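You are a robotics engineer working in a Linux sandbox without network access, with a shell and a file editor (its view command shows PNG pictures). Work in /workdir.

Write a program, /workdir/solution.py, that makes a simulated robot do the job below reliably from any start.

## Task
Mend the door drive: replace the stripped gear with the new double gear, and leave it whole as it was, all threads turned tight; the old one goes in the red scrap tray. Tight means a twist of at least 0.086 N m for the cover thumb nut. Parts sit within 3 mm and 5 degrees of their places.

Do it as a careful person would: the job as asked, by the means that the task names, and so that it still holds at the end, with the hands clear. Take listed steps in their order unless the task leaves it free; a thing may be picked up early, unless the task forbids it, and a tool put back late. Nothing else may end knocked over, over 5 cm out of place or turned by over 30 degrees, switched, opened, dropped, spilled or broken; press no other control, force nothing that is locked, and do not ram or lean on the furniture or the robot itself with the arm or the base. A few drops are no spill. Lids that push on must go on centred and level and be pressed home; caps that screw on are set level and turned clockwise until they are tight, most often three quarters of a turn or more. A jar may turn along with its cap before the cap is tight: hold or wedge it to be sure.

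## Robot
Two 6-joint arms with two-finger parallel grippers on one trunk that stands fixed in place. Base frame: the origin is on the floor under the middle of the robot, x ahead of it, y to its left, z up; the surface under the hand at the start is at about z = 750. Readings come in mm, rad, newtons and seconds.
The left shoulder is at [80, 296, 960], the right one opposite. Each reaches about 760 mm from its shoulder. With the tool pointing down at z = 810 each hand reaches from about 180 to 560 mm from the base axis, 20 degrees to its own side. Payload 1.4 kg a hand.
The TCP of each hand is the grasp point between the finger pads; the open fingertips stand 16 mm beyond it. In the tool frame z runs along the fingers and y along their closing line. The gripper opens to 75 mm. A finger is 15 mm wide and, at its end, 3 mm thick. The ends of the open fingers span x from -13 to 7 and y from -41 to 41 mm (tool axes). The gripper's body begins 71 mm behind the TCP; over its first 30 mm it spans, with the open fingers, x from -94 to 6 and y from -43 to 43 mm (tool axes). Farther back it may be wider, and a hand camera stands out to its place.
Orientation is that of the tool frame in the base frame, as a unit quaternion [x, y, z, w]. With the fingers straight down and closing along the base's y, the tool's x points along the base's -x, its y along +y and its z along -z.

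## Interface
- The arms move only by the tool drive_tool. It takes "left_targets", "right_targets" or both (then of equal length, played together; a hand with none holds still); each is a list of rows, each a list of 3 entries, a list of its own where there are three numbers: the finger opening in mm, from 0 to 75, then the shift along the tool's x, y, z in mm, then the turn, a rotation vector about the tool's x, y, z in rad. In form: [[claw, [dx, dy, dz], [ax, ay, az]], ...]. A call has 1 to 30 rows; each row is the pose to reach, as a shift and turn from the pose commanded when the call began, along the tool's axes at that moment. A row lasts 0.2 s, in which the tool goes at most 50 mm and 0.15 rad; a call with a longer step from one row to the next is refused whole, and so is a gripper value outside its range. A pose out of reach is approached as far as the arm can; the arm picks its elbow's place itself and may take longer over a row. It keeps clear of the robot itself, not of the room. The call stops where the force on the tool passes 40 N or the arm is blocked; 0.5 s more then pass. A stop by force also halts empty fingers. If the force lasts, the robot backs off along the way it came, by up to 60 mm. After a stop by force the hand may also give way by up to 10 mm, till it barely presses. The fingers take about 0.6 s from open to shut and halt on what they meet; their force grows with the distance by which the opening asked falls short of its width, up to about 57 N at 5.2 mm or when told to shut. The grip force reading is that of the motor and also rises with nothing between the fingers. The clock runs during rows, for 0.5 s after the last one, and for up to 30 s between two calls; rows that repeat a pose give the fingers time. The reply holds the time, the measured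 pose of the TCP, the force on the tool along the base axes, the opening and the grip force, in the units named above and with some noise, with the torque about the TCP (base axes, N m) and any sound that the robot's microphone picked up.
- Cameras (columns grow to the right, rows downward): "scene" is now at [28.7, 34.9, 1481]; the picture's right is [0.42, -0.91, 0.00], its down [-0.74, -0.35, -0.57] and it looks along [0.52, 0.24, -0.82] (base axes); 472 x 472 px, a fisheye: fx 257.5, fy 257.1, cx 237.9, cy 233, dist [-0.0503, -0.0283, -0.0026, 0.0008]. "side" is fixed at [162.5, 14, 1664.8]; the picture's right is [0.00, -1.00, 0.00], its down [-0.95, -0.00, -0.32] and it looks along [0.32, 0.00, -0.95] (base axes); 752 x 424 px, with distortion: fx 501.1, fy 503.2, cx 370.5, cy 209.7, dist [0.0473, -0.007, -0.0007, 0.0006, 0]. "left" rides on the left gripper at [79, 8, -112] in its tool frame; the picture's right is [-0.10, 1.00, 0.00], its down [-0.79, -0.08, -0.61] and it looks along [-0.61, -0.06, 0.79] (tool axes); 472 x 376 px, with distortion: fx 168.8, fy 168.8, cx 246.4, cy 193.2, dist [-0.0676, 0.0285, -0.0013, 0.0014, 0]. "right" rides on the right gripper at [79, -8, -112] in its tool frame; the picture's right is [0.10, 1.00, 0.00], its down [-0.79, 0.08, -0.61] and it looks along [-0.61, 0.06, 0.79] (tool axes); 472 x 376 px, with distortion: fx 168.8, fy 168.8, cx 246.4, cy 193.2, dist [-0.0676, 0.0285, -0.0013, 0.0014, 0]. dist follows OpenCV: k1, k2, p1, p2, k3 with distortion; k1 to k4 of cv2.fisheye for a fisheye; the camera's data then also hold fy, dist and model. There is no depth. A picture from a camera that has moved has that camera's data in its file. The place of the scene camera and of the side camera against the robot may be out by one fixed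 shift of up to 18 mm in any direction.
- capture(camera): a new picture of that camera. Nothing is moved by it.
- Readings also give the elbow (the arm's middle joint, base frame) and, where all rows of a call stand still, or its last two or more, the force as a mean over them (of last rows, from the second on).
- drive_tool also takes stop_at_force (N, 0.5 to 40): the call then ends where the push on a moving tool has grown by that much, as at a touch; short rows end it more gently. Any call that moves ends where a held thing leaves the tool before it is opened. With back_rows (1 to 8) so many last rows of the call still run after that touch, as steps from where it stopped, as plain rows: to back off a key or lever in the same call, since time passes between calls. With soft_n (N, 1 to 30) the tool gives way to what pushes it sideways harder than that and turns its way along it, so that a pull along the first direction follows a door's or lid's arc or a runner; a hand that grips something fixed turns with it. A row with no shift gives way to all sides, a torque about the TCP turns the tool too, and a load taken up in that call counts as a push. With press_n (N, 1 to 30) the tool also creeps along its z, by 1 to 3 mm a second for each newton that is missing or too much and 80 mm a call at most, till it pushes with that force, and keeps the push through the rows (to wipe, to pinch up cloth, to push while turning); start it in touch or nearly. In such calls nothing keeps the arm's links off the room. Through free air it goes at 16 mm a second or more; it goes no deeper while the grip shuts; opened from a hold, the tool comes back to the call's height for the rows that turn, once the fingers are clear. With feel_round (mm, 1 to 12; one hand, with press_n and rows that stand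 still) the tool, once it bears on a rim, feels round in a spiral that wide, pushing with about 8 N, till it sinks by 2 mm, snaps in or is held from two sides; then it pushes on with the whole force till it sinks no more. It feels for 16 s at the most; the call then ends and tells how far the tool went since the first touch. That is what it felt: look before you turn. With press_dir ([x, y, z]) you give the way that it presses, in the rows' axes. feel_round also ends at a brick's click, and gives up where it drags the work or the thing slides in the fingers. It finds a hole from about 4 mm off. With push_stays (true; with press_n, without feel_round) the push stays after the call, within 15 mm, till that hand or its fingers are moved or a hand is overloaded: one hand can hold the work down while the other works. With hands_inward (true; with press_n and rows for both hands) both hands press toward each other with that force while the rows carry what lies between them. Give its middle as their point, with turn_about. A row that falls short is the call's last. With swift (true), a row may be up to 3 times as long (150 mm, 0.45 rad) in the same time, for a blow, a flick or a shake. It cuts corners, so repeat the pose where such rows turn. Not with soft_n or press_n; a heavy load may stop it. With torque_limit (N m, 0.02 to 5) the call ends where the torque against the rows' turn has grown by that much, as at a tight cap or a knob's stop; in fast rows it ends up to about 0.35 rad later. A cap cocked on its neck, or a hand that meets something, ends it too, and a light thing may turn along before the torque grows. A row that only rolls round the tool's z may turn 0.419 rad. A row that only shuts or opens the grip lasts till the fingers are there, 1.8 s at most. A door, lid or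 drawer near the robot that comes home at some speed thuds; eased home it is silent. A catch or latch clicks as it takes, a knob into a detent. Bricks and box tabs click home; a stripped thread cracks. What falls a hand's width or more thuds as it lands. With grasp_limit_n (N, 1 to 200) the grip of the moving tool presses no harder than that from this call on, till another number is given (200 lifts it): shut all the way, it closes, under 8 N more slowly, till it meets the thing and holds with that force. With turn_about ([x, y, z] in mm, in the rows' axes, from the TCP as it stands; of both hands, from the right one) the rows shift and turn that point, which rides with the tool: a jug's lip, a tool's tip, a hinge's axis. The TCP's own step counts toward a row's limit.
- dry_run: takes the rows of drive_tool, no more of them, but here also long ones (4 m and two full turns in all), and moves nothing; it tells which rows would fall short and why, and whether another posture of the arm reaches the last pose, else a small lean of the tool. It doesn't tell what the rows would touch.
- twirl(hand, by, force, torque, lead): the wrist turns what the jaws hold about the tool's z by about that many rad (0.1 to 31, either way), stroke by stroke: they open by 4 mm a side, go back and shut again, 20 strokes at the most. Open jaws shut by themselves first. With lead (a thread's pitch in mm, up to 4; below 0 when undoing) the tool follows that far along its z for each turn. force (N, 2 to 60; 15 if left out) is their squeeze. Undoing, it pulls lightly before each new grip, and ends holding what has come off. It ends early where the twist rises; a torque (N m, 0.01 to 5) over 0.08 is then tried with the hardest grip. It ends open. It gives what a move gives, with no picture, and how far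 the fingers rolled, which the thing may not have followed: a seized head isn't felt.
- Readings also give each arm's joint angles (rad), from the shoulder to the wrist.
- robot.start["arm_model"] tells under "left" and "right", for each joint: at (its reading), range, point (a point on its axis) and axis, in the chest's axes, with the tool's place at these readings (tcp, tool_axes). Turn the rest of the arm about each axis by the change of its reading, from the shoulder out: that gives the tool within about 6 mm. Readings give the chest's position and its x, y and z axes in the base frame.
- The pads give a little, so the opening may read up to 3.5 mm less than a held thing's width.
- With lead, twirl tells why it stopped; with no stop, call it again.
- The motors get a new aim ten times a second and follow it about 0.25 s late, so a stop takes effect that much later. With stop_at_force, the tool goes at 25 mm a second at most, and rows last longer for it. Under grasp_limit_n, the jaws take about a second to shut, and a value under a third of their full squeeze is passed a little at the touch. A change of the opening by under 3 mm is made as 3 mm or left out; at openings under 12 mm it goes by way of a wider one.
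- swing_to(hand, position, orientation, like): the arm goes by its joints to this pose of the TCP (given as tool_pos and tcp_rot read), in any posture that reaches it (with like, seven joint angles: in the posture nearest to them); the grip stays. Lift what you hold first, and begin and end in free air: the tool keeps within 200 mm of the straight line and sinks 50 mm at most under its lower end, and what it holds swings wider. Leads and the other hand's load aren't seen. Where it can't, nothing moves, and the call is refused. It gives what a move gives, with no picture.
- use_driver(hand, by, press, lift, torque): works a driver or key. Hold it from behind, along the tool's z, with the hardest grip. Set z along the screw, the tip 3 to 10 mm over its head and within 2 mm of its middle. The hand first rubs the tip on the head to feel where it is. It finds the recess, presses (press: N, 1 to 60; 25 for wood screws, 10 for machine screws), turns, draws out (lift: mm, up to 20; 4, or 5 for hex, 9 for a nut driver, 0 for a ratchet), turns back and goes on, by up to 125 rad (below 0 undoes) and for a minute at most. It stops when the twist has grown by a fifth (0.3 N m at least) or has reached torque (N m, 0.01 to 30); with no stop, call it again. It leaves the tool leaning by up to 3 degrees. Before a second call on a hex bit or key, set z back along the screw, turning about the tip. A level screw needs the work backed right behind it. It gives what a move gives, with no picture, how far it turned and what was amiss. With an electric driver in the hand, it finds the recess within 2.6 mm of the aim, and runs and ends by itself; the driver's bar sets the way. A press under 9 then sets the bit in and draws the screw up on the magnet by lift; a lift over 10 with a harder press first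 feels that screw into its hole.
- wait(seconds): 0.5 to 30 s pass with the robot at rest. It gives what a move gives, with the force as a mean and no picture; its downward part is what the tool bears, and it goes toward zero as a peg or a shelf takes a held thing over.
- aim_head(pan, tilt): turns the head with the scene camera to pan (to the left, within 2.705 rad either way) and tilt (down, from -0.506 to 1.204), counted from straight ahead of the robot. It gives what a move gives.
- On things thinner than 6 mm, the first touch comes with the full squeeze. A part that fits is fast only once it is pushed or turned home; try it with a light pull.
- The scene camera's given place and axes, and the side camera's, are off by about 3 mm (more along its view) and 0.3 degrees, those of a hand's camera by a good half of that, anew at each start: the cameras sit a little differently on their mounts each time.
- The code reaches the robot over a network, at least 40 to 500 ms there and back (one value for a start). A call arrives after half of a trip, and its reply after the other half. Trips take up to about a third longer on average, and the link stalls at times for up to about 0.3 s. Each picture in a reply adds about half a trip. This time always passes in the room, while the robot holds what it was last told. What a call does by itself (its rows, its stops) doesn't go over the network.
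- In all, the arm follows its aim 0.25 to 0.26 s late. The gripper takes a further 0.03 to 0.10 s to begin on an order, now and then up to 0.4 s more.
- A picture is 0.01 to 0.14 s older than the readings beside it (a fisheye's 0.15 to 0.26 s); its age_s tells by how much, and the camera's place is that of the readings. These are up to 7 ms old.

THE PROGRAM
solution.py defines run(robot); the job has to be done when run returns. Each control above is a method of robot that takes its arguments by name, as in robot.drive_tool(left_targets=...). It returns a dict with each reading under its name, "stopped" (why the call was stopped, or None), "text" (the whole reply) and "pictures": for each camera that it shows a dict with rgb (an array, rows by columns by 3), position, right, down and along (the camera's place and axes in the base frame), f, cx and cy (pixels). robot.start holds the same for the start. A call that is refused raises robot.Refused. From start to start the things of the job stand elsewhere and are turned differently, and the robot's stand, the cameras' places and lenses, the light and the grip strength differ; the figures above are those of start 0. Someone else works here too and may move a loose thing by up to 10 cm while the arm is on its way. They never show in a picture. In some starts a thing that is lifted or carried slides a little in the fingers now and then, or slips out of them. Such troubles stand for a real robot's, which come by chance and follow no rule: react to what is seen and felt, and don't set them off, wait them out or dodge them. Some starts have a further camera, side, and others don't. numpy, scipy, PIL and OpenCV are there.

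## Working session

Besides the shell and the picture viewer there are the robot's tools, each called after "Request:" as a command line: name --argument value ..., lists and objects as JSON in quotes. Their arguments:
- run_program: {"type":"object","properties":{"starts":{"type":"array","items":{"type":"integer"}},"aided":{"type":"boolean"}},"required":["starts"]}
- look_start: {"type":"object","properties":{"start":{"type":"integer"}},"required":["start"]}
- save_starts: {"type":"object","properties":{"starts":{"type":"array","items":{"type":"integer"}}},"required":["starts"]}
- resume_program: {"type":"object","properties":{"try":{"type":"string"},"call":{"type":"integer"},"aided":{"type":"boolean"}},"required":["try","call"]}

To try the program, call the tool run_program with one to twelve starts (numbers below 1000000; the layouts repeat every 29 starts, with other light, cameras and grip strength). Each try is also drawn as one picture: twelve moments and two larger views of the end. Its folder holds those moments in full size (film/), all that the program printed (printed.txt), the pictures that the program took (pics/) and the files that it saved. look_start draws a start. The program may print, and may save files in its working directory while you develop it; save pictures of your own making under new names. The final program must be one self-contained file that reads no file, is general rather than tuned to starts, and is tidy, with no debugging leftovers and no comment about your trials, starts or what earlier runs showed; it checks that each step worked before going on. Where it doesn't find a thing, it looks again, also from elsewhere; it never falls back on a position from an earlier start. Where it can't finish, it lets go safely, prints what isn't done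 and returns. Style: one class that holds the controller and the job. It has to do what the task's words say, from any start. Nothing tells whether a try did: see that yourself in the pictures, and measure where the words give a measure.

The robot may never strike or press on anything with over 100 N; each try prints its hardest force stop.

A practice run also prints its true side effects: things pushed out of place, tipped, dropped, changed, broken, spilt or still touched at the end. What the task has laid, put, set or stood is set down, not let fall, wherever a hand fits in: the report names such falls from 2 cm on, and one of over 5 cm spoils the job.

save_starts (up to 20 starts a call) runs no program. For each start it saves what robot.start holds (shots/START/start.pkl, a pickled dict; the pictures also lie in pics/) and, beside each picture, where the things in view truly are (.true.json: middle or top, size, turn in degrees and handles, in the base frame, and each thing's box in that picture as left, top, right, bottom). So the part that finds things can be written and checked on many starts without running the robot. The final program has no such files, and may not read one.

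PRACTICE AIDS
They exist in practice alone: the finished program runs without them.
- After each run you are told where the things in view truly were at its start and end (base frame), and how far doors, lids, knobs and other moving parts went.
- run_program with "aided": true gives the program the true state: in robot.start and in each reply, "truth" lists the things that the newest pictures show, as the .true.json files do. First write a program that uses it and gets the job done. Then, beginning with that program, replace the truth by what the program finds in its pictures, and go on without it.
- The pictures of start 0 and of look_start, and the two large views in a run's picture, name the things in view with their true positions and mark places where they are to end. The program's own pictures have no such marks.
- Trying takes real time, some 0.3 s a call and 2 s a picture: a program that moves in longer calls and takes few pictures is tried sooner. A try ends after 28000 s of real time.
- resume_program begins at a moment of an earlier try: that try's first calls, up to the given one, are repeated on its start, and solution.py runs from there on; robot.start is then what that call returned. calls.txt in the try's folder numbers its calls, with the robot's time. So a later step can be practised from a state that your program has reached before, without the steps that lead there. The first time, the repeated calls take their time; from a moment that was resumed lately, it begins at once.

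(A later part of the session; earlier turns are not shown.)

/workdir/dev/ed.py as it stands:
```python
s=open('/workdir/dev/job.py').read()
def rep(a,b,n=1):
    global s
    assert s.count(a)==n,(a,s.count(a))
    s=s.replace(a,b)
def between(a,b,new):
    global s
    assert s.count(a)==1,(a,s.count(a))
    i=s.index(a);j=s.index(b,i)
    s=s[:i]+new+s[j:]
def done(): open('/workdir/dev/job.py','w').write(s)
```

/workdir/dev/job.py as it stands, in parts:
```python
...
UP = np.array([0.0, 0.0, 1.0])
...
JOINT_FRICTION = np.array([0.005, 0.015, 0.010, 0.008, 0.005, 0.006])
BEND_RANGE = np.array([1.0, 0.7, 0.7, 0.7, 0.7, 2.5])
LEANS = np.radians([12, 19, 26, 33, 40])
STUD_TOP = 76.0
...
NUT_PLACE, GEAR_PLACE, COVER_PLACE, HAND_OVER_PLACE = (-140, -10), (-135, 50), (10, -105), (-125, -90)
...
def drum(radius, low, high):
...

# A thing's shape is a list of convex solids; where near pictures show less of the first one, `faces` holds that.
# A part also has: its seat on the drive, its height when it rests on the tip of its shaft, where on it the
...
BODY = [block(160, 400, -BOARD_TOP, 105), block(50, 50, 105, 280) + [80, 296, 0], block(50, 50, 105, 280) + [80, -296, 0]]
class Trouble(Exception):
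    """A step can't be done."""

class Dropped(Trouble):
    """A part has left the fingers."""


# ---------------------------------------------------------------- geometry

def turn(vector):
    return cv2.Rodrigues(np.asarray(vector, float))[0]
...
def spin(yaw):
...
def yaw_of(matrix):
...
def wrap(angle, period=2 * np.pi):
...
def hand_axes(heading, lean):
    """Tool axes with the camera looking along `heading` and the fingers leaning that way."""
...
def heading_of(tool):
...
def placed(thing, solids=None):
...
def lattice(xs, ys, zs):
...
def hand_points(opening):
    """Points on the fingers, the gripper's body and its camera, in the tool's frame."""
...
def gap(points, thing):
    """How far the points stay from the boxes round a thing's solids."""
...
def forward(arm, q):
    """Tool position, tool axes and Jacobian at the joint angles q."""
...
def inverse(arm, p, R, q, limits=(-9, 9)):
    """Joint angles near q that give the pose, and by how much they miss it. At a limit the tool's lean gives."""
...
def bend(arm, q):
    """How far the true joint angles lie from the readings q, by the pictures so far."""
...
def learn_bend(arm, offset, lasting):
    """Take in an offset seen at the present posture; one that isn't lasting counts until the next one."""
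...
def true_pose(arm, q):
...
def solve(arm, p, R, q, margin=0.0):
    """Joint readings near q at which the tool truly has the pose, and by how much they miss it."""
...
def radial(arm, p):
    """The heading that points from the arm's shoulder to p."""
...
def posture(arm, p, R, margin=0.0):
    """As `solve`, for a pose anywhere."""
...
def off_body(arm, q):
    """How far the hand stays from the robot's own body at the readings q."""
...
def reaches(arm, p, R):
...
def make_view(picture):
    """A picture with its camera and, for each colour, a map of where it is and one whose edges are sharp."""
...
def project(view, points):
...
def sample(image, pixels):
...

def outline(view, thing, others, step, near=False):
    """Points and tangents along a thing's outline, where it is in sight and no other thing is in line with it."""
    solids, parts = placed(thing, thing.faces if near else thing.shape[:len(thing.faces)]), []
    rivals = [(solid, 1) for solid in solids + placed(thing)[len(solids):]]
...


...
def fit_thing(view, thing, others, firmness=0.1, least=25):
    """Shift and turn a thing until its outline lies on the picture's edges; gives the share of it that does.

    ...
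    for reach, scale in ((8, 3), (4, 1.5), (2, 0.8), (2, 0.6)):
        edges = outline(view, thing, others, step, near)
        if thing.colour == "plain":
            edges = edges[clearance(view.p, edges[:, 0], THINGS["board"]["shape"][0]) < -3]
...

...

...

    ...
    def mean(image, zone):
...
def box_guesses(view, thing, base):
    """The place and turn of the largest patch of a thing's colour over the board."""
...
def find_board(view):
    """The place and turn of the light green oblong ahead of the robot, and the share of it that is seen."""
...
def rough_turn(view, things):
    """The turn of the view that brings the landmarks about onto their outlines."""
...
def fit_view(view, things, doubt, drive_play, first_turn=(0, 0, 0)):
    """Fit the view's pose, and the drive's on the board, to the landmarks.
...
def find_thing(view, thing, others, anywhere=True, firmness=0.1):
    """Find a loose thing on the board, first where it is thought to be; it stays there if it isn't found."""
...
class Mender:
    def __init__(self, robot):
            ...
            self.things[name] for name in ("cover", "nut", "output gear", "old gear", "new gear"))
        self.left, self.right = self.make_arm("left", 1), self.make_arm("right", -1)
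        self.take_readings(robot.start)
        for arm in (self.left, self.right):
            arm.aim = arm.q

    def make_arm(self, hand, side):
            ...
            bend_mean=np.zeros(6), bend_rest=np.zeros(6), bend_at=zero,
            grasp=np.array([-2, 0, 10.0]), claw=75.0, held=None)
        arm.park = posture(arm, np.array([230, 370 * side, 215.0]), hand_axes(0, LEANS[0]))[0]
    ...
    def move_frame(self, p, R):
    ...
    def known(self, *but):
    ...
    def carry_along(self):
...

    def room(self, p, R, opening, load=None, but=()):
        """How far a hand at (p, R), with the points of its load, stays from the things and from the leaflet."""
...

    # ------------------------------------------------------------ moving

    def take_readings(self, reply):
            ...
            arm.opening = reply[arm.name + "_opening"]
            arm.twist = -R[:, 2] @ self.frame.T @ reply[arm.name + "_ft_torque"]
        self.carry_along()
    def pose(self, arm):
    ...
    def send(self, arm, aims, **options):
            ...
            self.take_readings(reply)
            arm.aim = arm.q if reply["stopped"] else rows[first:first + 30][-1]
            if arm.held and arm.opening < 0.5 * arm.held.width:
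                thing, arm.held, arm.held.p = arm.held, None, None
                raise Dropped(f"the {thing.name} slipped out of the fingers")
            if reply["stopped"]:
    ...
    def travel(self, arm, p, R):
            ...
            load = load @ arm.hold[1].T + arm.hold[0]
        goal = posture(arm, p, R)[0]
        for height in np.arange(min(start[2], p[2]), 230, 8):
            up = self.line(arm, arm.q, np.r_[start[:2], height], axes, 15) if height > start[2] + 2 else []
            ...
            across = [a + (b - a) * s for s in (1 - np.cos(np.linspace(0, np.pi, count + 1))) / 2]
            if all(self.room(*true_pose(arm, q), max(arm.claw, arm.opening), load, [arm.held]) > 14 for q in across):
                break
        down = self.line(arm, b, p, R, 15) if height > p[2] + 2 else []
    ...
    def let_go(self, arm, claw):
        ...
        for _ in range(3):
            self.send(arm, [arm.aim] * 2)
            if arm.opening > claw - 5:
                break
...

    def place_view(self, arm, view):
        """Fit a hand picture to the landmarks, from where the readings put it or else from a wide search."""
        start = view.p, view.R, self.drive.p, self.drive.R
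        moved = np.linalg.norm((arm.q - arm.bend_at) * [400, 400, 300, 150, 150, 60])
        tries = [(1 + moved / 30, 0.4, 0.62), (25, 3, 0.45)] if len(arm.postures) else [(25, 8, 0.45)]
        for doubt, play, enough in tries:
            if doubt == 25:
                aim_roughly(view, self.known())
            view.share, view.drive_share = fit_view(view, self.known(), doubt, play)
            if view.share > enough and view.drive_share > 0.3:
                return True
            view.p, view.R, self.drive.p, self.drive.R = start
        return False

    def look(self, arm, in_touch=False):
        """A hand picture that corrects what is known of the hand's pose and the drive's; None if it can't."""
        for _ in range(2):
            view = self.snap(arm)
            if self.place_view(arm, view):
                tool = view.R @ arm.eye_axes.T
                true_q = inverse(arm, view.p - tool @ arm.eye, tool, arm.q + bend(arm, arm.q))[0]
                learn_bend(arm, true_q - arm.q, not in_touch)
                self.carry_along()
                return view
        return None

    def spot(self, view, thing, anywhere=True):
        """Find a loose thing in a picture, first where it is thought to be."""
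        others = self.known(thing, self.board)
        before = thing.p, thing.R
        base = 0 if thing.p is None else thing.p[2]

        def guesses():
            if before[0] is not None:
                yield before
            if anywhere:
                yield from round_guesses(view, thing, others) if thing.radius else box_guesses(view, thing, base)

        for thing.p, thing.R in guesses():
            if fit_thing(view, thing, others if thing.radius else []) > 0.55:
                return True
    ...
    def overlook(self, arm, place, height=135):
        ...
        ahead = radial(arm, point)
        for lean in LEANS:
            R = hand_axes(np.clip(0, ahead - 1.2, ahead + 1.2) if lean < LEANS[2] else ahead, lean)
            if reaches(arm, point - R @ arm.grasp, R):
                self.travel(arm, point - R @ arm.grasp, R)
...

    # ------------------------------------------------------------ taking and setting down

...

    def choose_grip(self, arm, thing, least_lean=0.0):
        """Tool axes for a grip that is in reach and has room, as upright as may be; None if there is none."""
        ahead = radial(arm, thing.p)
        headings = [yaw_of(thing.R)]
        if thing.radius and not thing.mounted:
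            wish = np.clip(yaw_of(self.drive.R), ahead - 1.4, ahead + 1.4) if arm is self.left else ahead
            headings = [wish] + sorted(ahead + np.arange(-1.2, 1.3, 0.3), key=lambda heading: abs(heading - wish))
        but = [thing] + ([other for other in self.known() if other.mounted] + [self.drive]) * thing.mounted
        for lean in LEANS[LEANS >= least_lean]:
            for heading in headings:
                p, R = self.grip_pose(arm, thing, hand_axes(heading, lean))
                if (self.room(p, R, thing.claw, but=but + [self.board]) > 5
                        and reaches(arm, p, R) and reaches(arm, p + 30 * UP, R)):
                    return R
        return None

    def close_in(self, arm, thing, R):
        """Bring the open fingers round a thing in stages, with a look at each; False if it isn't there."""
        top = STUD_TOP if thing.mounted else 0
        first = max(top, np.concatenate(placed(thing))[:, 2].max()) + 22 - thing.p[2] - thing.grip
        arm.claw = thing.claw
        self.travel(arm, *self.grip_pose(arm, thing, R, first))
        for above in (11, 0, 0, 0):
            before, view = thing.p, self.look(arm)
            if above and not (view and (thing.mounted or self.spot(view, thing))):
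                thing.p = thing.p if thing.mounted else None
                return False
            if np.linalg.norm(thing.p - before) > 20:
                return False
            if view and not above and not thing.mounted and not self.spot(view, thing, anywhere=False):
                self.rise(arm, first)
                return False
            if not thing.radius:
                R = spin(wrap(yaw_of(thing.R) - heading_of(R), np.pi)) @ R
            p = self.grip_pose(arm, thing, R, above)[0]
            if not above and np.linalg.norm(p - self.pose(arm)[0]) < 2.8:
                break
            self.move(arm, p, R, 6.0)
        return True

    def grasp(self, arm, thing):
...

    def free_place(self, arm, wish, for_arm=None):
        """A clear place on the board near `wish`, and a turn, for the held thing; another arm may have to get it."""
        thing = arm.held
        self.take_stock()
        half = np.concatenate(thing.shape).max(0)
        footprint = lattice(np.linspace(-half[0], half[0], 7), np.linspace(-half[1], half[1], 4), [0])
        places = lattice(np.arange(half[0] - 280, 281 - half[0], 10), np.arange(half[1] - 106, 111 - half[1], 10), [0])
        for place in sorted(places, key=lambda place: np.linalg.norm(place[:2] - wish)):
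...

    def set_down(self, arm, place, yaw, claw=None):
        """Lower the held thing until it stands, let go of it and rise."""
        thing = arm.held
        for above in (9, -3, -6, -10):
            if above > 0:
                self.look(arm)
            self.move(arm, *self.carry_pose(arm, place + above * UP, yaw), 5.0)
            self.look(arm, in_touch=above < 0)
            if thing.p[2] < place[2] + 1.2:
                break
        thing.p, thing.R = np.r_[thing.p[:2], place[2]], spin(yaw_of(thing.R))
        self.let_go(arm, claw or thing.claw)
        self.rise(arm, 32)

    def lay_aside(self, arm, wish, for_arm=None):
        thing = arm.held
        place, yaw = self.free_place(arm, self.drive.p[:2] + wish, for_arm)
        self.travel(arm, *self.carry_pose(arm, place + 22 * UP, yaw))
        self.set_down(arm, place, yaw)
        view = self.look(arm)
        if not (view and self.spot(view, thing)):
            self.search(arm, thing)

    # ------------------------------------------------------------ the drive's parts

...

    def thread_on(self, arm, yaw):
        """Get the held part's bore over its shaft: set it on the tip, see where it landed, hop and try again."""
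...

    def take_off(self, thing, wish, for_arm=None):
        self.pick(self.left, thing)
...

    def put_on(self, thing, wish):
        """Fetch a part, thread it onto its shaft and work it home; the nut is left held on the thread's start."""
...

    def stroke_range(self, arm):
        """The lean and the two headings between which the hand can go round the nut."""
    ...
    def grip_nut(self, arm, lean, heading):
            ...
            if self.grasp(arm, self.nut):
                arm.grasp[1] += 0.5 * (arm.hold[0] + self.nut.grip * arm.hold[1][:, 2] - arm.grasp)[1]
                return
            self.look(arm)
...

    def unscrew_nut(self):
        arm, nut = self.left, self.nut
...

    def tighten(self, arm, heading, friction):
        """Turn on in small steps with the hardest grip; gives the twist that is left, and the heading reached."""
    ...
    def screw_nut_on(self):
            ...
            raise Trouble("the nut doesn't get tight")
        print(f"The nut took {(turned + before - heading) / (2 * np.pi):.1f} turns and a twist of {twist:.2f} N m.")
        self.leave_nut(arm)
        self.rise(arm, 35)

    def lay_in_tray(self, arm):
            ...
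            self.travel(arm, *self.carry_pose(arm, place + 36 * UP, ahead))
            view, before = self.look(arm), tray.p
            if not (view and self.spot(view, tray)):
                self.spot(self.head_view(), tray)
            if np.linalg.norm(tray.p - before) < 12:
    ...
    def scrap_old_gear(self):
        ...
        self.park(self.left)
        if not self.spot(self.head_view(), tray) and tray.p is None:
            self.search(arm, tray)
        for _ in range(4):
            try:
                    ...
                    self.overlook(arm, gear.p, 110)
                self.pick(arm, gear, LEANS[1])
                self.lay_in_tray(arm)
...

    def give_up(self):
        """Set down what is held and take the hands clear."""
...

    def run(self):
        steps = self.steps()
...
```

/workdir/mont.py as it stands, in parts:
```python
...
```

```bash
cd /workdir/dev; python - <<'E'
from ed import *
rep('edges = outline(view, thing, others, step, near)\n','edges = outline(view, thing, others, step, near or thing.radius)\n')
rep('''def outline(view, thing, others, step, near=False):''','''def outline(view, thing, others, step, faces=False):''')
rep('placed(thing, thing.faces if near else thing.shape[:len(thing.faces)]), []','placed(thing, thing.faces if faces else thing.shape), []')
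rep('where near pictures show less of the first one','where pictures show less of the first one')
rep('LEANS = np.radians([12, 19, 26, 33, 40])','LEANS = np.radians([12, 19, 26, 33, 40, 6, 0])')
rep('''class Dropped(Trouble):
    """A part has left the fingers."""
''','''class Dropped(Trouble):
    """A part has left the fingers."""


class OutOfReach(Trouble):
    """A hand can't get at a part."""
''')
rep('''        self.left, self.right = self.make_arm("left", 1), self.make_arm("right", -1)
''','''        self.body = SimpleNamespace(shape=BODY, p=np.zeros(3), R=np.eye(3))
        self.left, self.right = self.make_arm("left", 1), self.make_arm("right", -1)
        self.head, self.thread_turns = None, 0.0
''')
rep('grasp=np.array([-2, 0, 10.0]), claw=75.0, held=None)','body=self.body, grasp=np.array([-2, 0, 10.0]), claw=75.0, held=None)')
rep('''        for arm in (self.left, self.right):
            arm.points, arm.tcp,''','''        self.body.p, self.body.R = (self.body.p - p) @ R, R.T @ self.body.R
        for arm in (self.left, self.right):
            arm.points, arm.tcp,''')
between('    def room(','    # ------------------------------------------------------------ moving','''    def room(self, p, R, opening, load=None, but=(), floor=-99):
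        """How far a hand at (p, R), with the points of its load, stays from the things, the leaflet and a floor."""
        points = hand_points(opening) if load is None else np.vstack([hand_points(opening), load])
        points = points @ R.T + p
        behind = 0.8 * (140 + 0.7 * points[:, 2] - points[:, 1]).min()
        return min([behind, points[:, 2].min() - floor] + [gap(points, thing) for thing in self.known(*but)])

''')
rep('''            arm.twist = ''','''            arm.support = reply[arm.name + "_contact_force"][2]
            arm.twist = ''')
rep('''            arm.aim = arm.q if reply["stopped"] else rows[first:first + 30][-1]
''','''            arm.aim = arm.q if reply["stopped"] else rows[first:first + 30][-1]
            if "out of reach" in reply["text"]:
                arm.aim = arm.q + np.clip(arm.aim - arm.q, -JOINT_FRICTION, JOINT_FRICTION)
''')
rep('''            if all(self.room(*true_pose(arm, q), max(arm.claw, arm.opening), load, [arm.held]) > 14 for q in across):
''','''            if all(self.room(*true_pose(arm, q), max(arm.claw, arm.opening), load, [arm.held], floor) > 14
                   and off_body(arm, q) > 8 for q in across):
''')
rep('''        goal = posture(arm, p, R)[0]
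        for height''','''        goal, floor = posture(arm, p, R)[0], 28 * (np.linalg.norm((p - start)[:2]) > 40)
        for height''')
rep('''            self.send(arm, [arm.aim] * 2)
            if arm.opening > claw''','''            self.follow(arm, [arm.q])
            if arm.opening > claw''')
between('    def place_view(','    # ------------------------------------------------------------ taking and setting down','''    def place_view(self, arm, view):
        """Fit a hand picture to the landmarks, from where the readings put it or else from a wide search."""
        start = view.p, view.R, self.drive.p, self.drive.R
        for doubt, play, enough in [(1, 0.4, 0.62), (3, 3, 0.45)] if len(arm.postures) else [(25, 8, 0.45)]:
            first_turn = rough_turn(view, self.known()) if doubt > 1 else np.zeros(3)
            view.share, view.drive_share = fit_view(view, self.known(), doubt, play, first_turn)
            if view.share > enough and view.drive_share > 0.3:
                return True
            view.p, view.R, self.drive.p, self.drive.R = start
        return False

    def look(self, arm, in_touch=False):
        """A hand picture; if it can be placed, it corrects what is known of the hand's pose and the drive's."""
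        view = self.snap(arm)
        view.placed = self.place_view(arm, view)
        if view.placed:
            R = view.R @ arm.eye_axes.T
            p = view.p - R @ arm.eye
            if not len(self.left.postures) + len(self.right.postures):
                self.move_frame(self.pose(arm)[0] - p, np.eye(3))
            learn_bend(arm, inverse(arm, p, R, arm.q + bend(arm, arm.q))[0] - arm.q, not in_touch)
            self.carry_along()
        return view

    def spot(self, view, thing, anywhere=True, firmness=0.1):
        return find_thing(view, thing, self.known(thing, self.board), anywhere, firmness)

    def head_view(self):
        view = make_view(self.robot.capture(camera="scene")["pictures"]["scene"])
        view.p, view.R = self.head or (view.p - self.origin, view.R)
        return view

    def find_work(self):
        """With both arms out of the way, find the board, and on it the drive, the tray and the new gear."""
        for arm in (self.right, self.left):
            self.follow(arm, self.line(arm, arm.q, *true_pose(arm, arm.park), 40))
        for pan, tilt in ((0.1, 1.0), (0.5, 0.9), (-0.4, 0.9)):
            self.robot.aim_head(pan=pan, tilt=tilt)
            view = self.head_view()
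            share, p, R = find_board(view)
            if share < 0.4:
                continue
            view.p, view.R = (view.p - p) @ R, R.T @ view.R
            for self.cover.p, self.cover.R in box_guesses(view, self.cover, self.cover.seat[2]):
                if fit_thing(view, self.cover, []) > 0.55:
                    self.move_frame(p, R)
                    self.board.p, self.drive.p, self.drive.R = np.zeros(3), self.cover.p * [1, 1, 0], self.cover.R
                    for thing in (self.things["works"], self.old_gear, self.output_gear, self.cover, self.nut):
                        thing.mounted = True
                    self.carry_along()
                    fit_view(view, self.known(), 2, 8)
                    self.carry_along()
                    self.head = view.p, view.R
                    self.spot(view, self.tray)
                    self.spot(view, self.new_gear)
                    return
        raise Trouble("the door drive was not found")

    def overlook(self, arm, place, height=135):
        """Take a hand picture from well above a place; None if that is out of reach."""
        point = np.r_[place[:2], height]
        ahead = radial(arm, point)
        for lean in LEANS:
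            R = hand_axes(np.clip(0, ahead - 1.2, ahead + 1.2) if 0.2 < lean < 0.4 else ahead, lean)
            if reaches(arm, point - R @ arm.grasp, R):
                self.travel(arm, point - R @ arm.grasp, R)
                return self.look(arm)
        return None

    def search(self, arm, thing):
        """Look for a loose thing with the head camera and then from above all parts of the board."""
        self.park(arm)
        places = [(x, y) for x in (-120, -220, 0, 120) for y in (30, -60)]
        if self.spot(self.head_view(), thing):
            places.insert(0, thing.p)
        for number, place in enumerate(places):
            view = self.overlook(arm, place, 100)
            if self.spot(view, thing) if view else number == 0 and thing.p is not None:
                return
        thing.p = None
        raise Trouble(f"the {thing.name} was not found")

    def take_stock(self):
        """See with the head camera whether a loose thing has been moved."""
        view = self.head_view()
        for thing in (self.tray, self.cover, self.new_gear, self.old_gear, self.output_gear, self.nut):
            if thing.mounted or thing is self.left.held or thing is self.right.held:
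                continue
            if (thing.p is None or not thing.radius
                    or sample(view.plain[0], project(view, drum(4, 5, 10) + thing.p * [1, 1, 0])).mean() < 0.15):
                self.spot(view, thing)

''')
between('    def choose_grip(','    def free_place(','''    def choose_grip(self, arm, thing, least_lean=0.0):
        """Tool axes for a grip that is in reach and has room, with little lean; None if there is none."""
        ahead = radial(arm, thing.p)
        headings = [yaw_of(thing.R)]
        if thing.radius and not thing.mounted:
            wish = np.clip(yaw_of(self.drive.R), ahead - 1.4, ahead + 1.4) if arm is self.left else ahead
            headings = [wish] + sorted(ahead + np.arange(-1.6, 1.7, 0.2), key=lambda heading: abs(heading - wish))
        but = [thing] + ([other for other in self.known() if other.mounted] + [self.drive]) * thing.mounted
        for lean in sorted(LEANS, key=lambda lean: lean < least_lean):
            for heading in headings:
                p, R = self.grip_pose(arm, thing, hand_axes(heading, lean))
                if (self.room(p, R, thing.claw, but=but + [self.board]) > 5
                        and reaches(arm, p, R) and reaches(arm, p + 30 * UP, R)):
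                    return R
        return None

    def close_in(self, arm, thing, R):
        """Bring the open fingers round a thing in stages, with a look at each; False if it isn't there."""
        top = max(STUD_TOP * thing.mounted, np.concatenate(placed(thing))[:, 2].max())
        first = top + 22 - thing.p[2] - thing.grip
        arm.claw = thing.claw
        self.travel(arm, *self.grip_pose(arm, thing, R, first))
        for stage, above in enumerate((11, 0, 0, 0)):
            before = thing.p
            if thing.mounted:
                seen = self.look(arm).placed or stage > 0
            elif stage:
                seen = self.spot(self.snap(arm), thing, anywhere=False) or stage > 1
            else:
                seen = self.spot(self.look(arm), thing)
                thing.p = thing.p if seen else None
            if not seen or np.linalg.norm((thing.p - before)[:2]) > 20:
                if stage:
                    self.rise(arm, first)
                return False
            if not thing.radius:
                R = spin(wrap(yaw_of(thing.R) - heading_of(R), np.pi)) @ R
            p = self.grip_pose(arm, thing, R, above)[0]
            if not above and np.linalg.norm(p - self.pose(arm)[0]) < 2.8:
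                break
            self.move(arm, p, R, 6.0)
        return True

    def grasp(self, arm, thing):
        """Shut the fingers on a thing and measure how they hold it; False if they don't."""
        self.squeeze(arm, thing.squeeze)
        if abs(arm.opening - thing.width) > 2.5:
            self.let_go(arm, thing.claw)
            return False
        seen = thing.mounted and self.look(arm, in_touch=True).placed
        p, R = self.pose(arm)
        if not thing.mounted:
            thing.p = thing.p - R[:, 1] * [1, 1, 0] * (R[:, 1] @ (thing.p + thing.grip * UP - p - R @ arm.grasp))
            thing.R = spin(heading_of(R))
            seen = self.spot(self.snap(arm), thing, anywhere=False, firmness=1)
        if seen:
            arm.grasp[1] += 0.5 * (R[:, 1] @ (thing.p + thing.grip * UP - p) - arm.grasp[1])
        axes = spin(heading_of(R)) if thing.radius or thing.mounted else thing.R
        axes = turn(np.cross(UP, -R[2, 1] * R[:, 1])) @ axes
        arm.held, arm.hold, thing.mounted = thing, (R.T @ (thing.p - p), R.T @ axes), False
        return True

    def pick(self, arm, thing, least_lean=0.0):
        for _ in range(6):
            if thing.p is None:
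                self.search(arm, thing)
            R = self.choose_grip(arm, thing, least_lean)
            if R is None:
                raise OutOfReach(f"the {arm.name} hand can't get at the {thing.name}")
            if self.close_in(arm, thing, R):
                if self.grasp(arm, thing):
                    return
                self.rise(arm, 35)
        raise Trouble(f"the {thing.name} could not be gripped")

    def fetch(self, arm, thing, least_lean=0.0):
        """Pick a loose thing; where the hand can't get at it, the other one brings it nearer."""
        try:
            self.pick(arm, thing, least_lean)
        except OutOfReach:
            other = self.right if arm is self.left else self.left
            self.park(arm)
            self.overlook(other, thing.p, 110)
            self.pick(other, thing)
            self.lay_aside(other, HAND_OVER_PLACE, arm)
            self.park(other)
            self.pick(arm, thing, least_lean)

''')
between('    def set_down(','    # ------------------------------------------------------------ the drive\'s parts','''    def set_down(self, arm, place, yaw, claw=None):
        """Lower the held thing step by step until it stands, let go of it and rise."""
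        thing = arm.held
        for above in np.arange(6, -19, -4):
            self.move(arm, *self.carry_pose(arm, place + above * UP, yaw), 5.0)
            if thing.p[2] > place[2] + above + 4.5 or arm.support > 7:
                break
        thing.p, thing.R = np.r_[thing.p[:2], place[2]], spin(yaw_of(thing.R))
        self.let_go(arm, claw or thing.claw)
        self.rise(arm, 32)

    def lay_aside(self, arm, wish, for_arm=None):
        thing = arm.held
        place, yaw = self.free_place(arm, self.drive.p[:2] + wish, for_arm)
        self.travel(arm, *self.carry_pose(arm, place + 22 * UP, yaw))
        self.look(arm)
        self.set_down(arm, place, yaw)
        if not self.spot(self.look(arm), thing):
            self.search(arm, thing)

''')
between('    def thread_on(','    def take_off(','''    def press_on(self, arm, down):
        """Press the held part down in small steps of the joints for as long as it gives."""
        thing, height = arm.held, np.inf
        while thing.perch - 8 < thing.p[2] < height - 0.8:
            height = thing.p[2]
            self.send(arm, [arm.aim + 3 * down] * 2)

    def gauge_hold(self, arm, hold):
        """The held part rests on its shaft's tip: correct `hold` by that; gives the change in the part's place.

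        A small error in height comes from the picture and lies along the line of sight; a large one is a slide.
        """
        thing, (p, R) = arm.held, self.pose(arm)
        before, at = thing.p, p + R @ hold[0]
        error, ray = thing.perch - at[2], at + thing.faces[0][:, 2].max() * UP - p - R @ arm.eye
        aside = 0.8 * ray * [1, 1, 0] / ray[2] if thing.radius and error > -3.5 else 0
        arm.hold = hold[0] + error * R.T @ (UP + aside), hold[1]
        self.carry_along()
        return thing.p - before

    def thread_on(self, arm, yaw):
        """Get the held part's bore over its shaft: set it on the tip, see where it landed, hop and try again."""
        thing, hold = arm.held, arm.hold
        for above, go in ((22, self.travel), (8, self.move)):
            go(arm, *self.carry_pose(arm, np.r_[self.seat(thing)[:2], thing.perch + above], yaw))
            self.look(arm)
        offsets = lattice(*[np.arange(-4, 4.01, 0.1)] * 2, [0]).reshape(81, 81, 3)[..., :2]
        away = np.linalg.norm(offsets, axis=-1)
        chance = np.exp(-0.5 * (away / 0.7) ** 2) + 0.1 * np.exp(-0.5 * (away / 1.7) ** 2)
        shaft = self.seat(thing)[:2]
        on_tip = solve(arm, *self.carry_pose(arm, np.r_[shaft, thing.perch], yaw), arm.q)[0]
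        per_mm = np.linalg.inv(forward(arm, on_tip + bend(arm, on_tip))[2])[:, :3]
        down = -per_mm[:, 2]
        lead = JOINT_FRICTION * np.r_[1, np.sign(down[1:4]), 0, 0]
        trim = -1.2 * spin(radial(arm, thing.p))[:2, 0]
        for attempt in range(16):
            best = offsets[np.unravel_index(cv2.GaussianBlur(chance, (0, 0), 5).argmax(), chance.shape)]
            q = on_tip + per_mm[:, :2] @ (self.seat(thing)[:2] - shaft + best + trim)
            up, land = q - lead - 7 * down - [0.008, 0, 0, 0, 0, 0], q + lead + 5 * down
            half = np.r_[land[0], (up[1:] + land[1:]) / 2]
            self.send(arm, [half, up, up, half, land])
            if not attempt or thing.p[2] < thing.perch - 0.8:
                self.press_on(arm, down)
            self.look(arm, in_touch=True)
            depth = thing.perch - thing.p[2]
            if depth > (2.5 if attempt else 7.5):
                return True
            if not attempt or depth < -1.5:
                on_tip = on_tip - per_mm @ self.gauge_hold(arm, hold)
            miss = (thing.p - self.seat(thing))[:2]
            chance *= 1 - 0.85 * np.exp(-(np.linalg.norm(offsets - miss, axis=-1) / 0.7) ** 4)
            trim += (best - miss) * max(0.45, 1 / (1 + 0.5 * attempt))
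        return False

    def centre_hold(self, arm):
        """The held part is on its shaft: correct by that where it sits in the hand."""
        miss = (arm.held.p - self.seat(arm.held)) * [1, 1, 0]
        arm.hold = arm.hold[0] - self.pose(arm)[1].T @ miss, arm.hold[1]
        self.carry_along()

    def work_home(self, arm, yaw):
        """Lower the held part along its shaft and work it to and fro until it drops onto its seat."""
        thing = arm.held
        if thing.radius:
            wiggles, slack = [(0, 0, twist) for twist in (0.06, 0.12, 0, -0.06, -0.12, 0.2, -0.2, 0.3, -0.3)], 3
        else:
            wiggles, slack = [(0, 0, 0.03), (0, 0, -0.03), (-4, 0, 0), (4, 0, 0), (0, -4, 0), (0, 4, 0), (0, 0, 0)], 2
        if thing.p[2] > thing.seat[2] + 14:
            self.move(arm, *self.carry_pose(arm, self.seat(thing) + 11 * UP, yaw), 5.0)
            self.look(arm, in_touch=True)
        self.move(arm, *self.carry_pose(arm, self.seat(thing) - 4 * UP, yaw), 3.0)
        last = np.zeros(3)
        for wiggle in wiggles + [None]:
            self.look(arm, in_touch=True)
            if thing.p[2] < thing.seat[2] + slack:
                return True
            if wiggle:
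                way = np.linspace(last, wiggle, int(np.abs((wiggle - last) / [2, 2, 0.02]).max()) + 2)[1:]
                poses = [self.carry_pose(arm, self.seat(thing) + [x, y, -4], yaw + twist) for x, y, twist in way]
                self.follow(arm, self.path(arm, arm.q, poses))
                last = way[-1]
        return False

''')
between('    def put_on(','    def stroke_range(','''    def held_right(self, arm, yaw):
        """Whether the hand, as it holds its part, can take that down its shaft."""
        seat = self.seat(arm.held)
        poses = [self.carry_pose(arm, np.r_[seat[:2], z], yaw) for z in (seat[2], arm.held.perch + 15)]
        return poses[0][1][2, 2] < -np.cos(0.39) and all(reaches(arm, *pose) for pose in poses)

    def put_on(self, thing, wish):
        """Fetch a part, thread it onto its shaft and work it home; the nut is left held on the thread's start."""
        arm = self.left
        for _ in range(6):
            try:
                self.fetch(arm, thing)
                yaw = yaw_of(self.drive.R)
                if self.held_right(arm, yaw) and self.thread_on(arm, yaw):
                    if thing.radius:
                        self.centre_hold(arm)
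                    if thing is self.nut:
                        return
                    if self.work_home(arm, yaw):
                        thing.mounted = True
                        self.let_go(arm, thing.claw)
                        self.rise(arm, STUD_TOP + 22 - thing.p[2] - thing.grip)
                        return
                    self.draw_off(arm)
                self.lay_aside(arm, wish, arm)
            except Dropped as trouble:
                print(trouble)
        raise Trouble(f"the {thing.name} could not be fitted")

''')
rep('''                arm.grasp[1] += 0.5 * (arm.hold[0] + self.nut.grip * arm.hold[1][:, 2] - arm.grasp)[1]
''','')
between('    def unscrew_nut(','    def tighten(','''    def nut_is_free(self, arm):
        """Pull lightly at the held nut; if it doesn't come, it is left on its thread."""
        p, R = self.pose(arm)
        self.rise(arm, 10)
        if self.pose(arm)[0][2] > p[2] + 2.5:
            self.rise(arm, 10)
            if self.pose(arm)[0][2] > p[2] + 6.5:
                return True
            self.move(arm, p - 3 * UP, R)
        return False

    def unscrew_nut(self):
        arm, nut = self.left, self.nut
        views = (self.overlook(arm, self.drive.p - offset) for offset in ([60, 0, 0], [110, 40, 0], [20, 40, 0]))
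        if not any(view and view.placed for view in views):
            raise Trouble("the hand camera doesn't find the drive")
        lean, first, last = self.stroke_range(arm)
        heading = np.clip(0, first, last)
        if not any(self.close_in(arm, nut, hand_axes(heading, lean)) for _ in range(2)):
            raise Trouble("the hand camera doesn't find the nut")
        self.swing_back(arm, lean, heading, last, 2)
        while self.thread_turns < 12:
            self.swing_back(arm, lean, last, first)
            self.grip_nut(arm, lean, first)
            self.turn_nut(arm, first, last)
            self.thread_turns += (last - first) / (2 * np.pi)
            if self.nut_is_free(arm):
                self.draw_off(arm)
                return self.lay_aside(arm, NUT_PLACE)
            self.leave_nut(arm)
        raise Trouble("the nut doesn't come off")

''')
rep('''        print(f"The nut took {(turned + before - heading) / (2 * np.pi):.1f} turns and a twist of {twist:.2f} N m.")
        self.leave_nut(arm)
        self.rise(arm, 35)
''','''        turns = (turned + before - heading) / (2 * np.pi)
        print(f"The nut took {turns:.1f} turns, against {self.thread_turns:.1f} to undo it, and {twist:.2f} N m.")
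        self.leave_nut(arm)
        self.rise(arm, 35)
        if turns < self.thread_turns - 1.5:
            raise Trouble("the nut jams before it is down")
''')
rep('''            for lean in LEANS:
                R = hand_axes(ahead, lean)
                lowest''','''            for lean in LEANS[:5]:
                R = hand_axes(ahead, lean)
                lowest''')
rep('''            view, before = self.look(arm), tray.p
            if not (view and self.spot(view, tray)):
''','''            before = tray.p
            if not self.spot(self.look(arm), tray):
''')
rep('''        if not self.spot(self.head_view(), tray) and tray.p is None:
            self.search(arm, tray)
''','''        self.take_stock()
        if tray.p is None:
            self.search(arm, tray)
''')
rep('self.pick(arm, gear, LEANS[1])','self.fetch(arm, gear, LEANS[1])')
between('    def give_up(','    def run(self)','''    def put_away(self, arm):
        """Leave what is held on its seat if it is there, and else on the board."""
        if arm.held and np.linalg.norm(arm.held.p - self.seat(arm.held)) < 8:
            arm.held.mounted = True
            self.let_go(arm, arm.held.claw)
        elif arm.held:
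            self.lay_aside(arm, GEAR_PLACE)

    def give_up(self):
        """Set down what is held and take the hands clear."""
        for arm in (self.left, self.right):
            for action in (self.put_away, self.park):
                try:
                    action(arm)
                except (Trouble, self.robot.Refused) as trouble:
                    print(trouble)

''')
done()
E
cat > b3.py <<'E'
from off import *
for run in sorted(glob.glob('/workdir/runs/014_*')):
    fn=sorted(glob.glob(run+'/views/*head*'))[0];v=load(fn)
    share,p,R=find_board(v);v.p,v.R=(v.p-p)@R,R.T@v.R;T=v.T;c=T['cover']
    for c.p,c.R in box_guesses(v,c,33):
        sh=fit_thing(v,c,[])
        if sh>.55: break
    T['board'].p=np.zeros(3);D=T['drive'];D.p,D.R=c.p*[1,1,0],c.R
    for n in('works','old gear','output gear','cover','nut'): T[n].p=D.p+D.R@T[n].seat;T[n].R=D.R
    K=lambda *b:[t for t in T.values() if t.p is not None and t.name not in b];p0=v.p;d0=D.p
    s=fit_view(v,K(),2,8);o=[]
    for n in('tray','new gear'): o+=[find_thing(v,T[n],K(n,'board')),None if T[n].p is None else (T[n].p-v.d['truth'][n][0])[:2].round(1)]
    print(run[18:],'%.2f %.2f'%(share,sh),np.round(s,2),(v.p-p0).round(0),'drive',(d0-v.d['truth']['drive'][0])[:2].round(1),(D.p-v.d['truth']['drive'][0])[:2].round(1),'%.1f'%np.degrees(yaw_of(D.R)),*o)
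E
python b3.py
```

```text
start0 0.73 0.91 [0.88 0.87] [ 3.  5. -5.] drive [2.8 0.9] [1.2 3.3] 0.3 True [4.1 2. ] True [-0.1  0.5]
start1 0.68 1.00 [0.78 0.84] [ 6.  7. -9.] drive [-4.   1.7] [0.5 3.1] -0.0 True [2.5 1.7] True [-0.1 -0.2]
start10 0.71 0.93 [0.83 0.83] [ 3.  7. -7.] drive [1.6 0.2] [0.6 2.3] 0.2 True [4.2 1.2] True [-1.4  0.5]
start13 0.73 0.88 [0.85 0.83] [ 4. 10. -8.] drive [ 0.8 -0.6] [2.5 2.2] 0.1 True [4.7 1.5] True [0.1 0.3]
start16 0.74 0.94 [0.85 0.81] [ -7.   4. -12.] drive [-3.7  5.7] [0.1 3.8] 0.3 True [0.2 5. ] False None
start18 0.75 0.94 [0.87 0.88] [ 2.  2. -7.] drive [4. 2.] [2.2 3. ] 0.2 True [nan nan] False None
start22 0.75 0.94 [0.94 0.91] [ -6.   7. -10.] drive [-0.9  4.2] [0.7 3.3] 0.0 True [0.9 3.1] True [0.  0.8]
start26 0.74 0.97 [0.88 0.9 ] [ -9.  13. -12.] drive [-0.8  0.3] [0.5 3.9] 0.1 True [0.6 4.4] True [0.7 0.6]
start28 0.74 0.90 [0.85 0.8 ] [-0.  5. -4.] drive [3.2 2.9] [1.8 3.5] 0.1 True [1.2 9.9] True [0.4 0.8]
start3 0.75 0.94 [0.9  0.92] [ -2.  12. -11.] drive [0.9 0.8] [-0.4  3.6] 0.4 True [0.3 4.9] True [-0.2  0.3]
start5 0.75 0.90 [0.88 0.82] [  7.   9. -10.] drive [-2.1  2.2] [1.7 3.5] 0.1 True [nan nan] True [-0.2  0.6]
start9 0.75 0.99 [0.88 0.84] [ 3.  8. -7.] drive [0.3 1.7] [1.3 3.7] 0.1 True [1.  9.7] True [0.3 1. ]
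```

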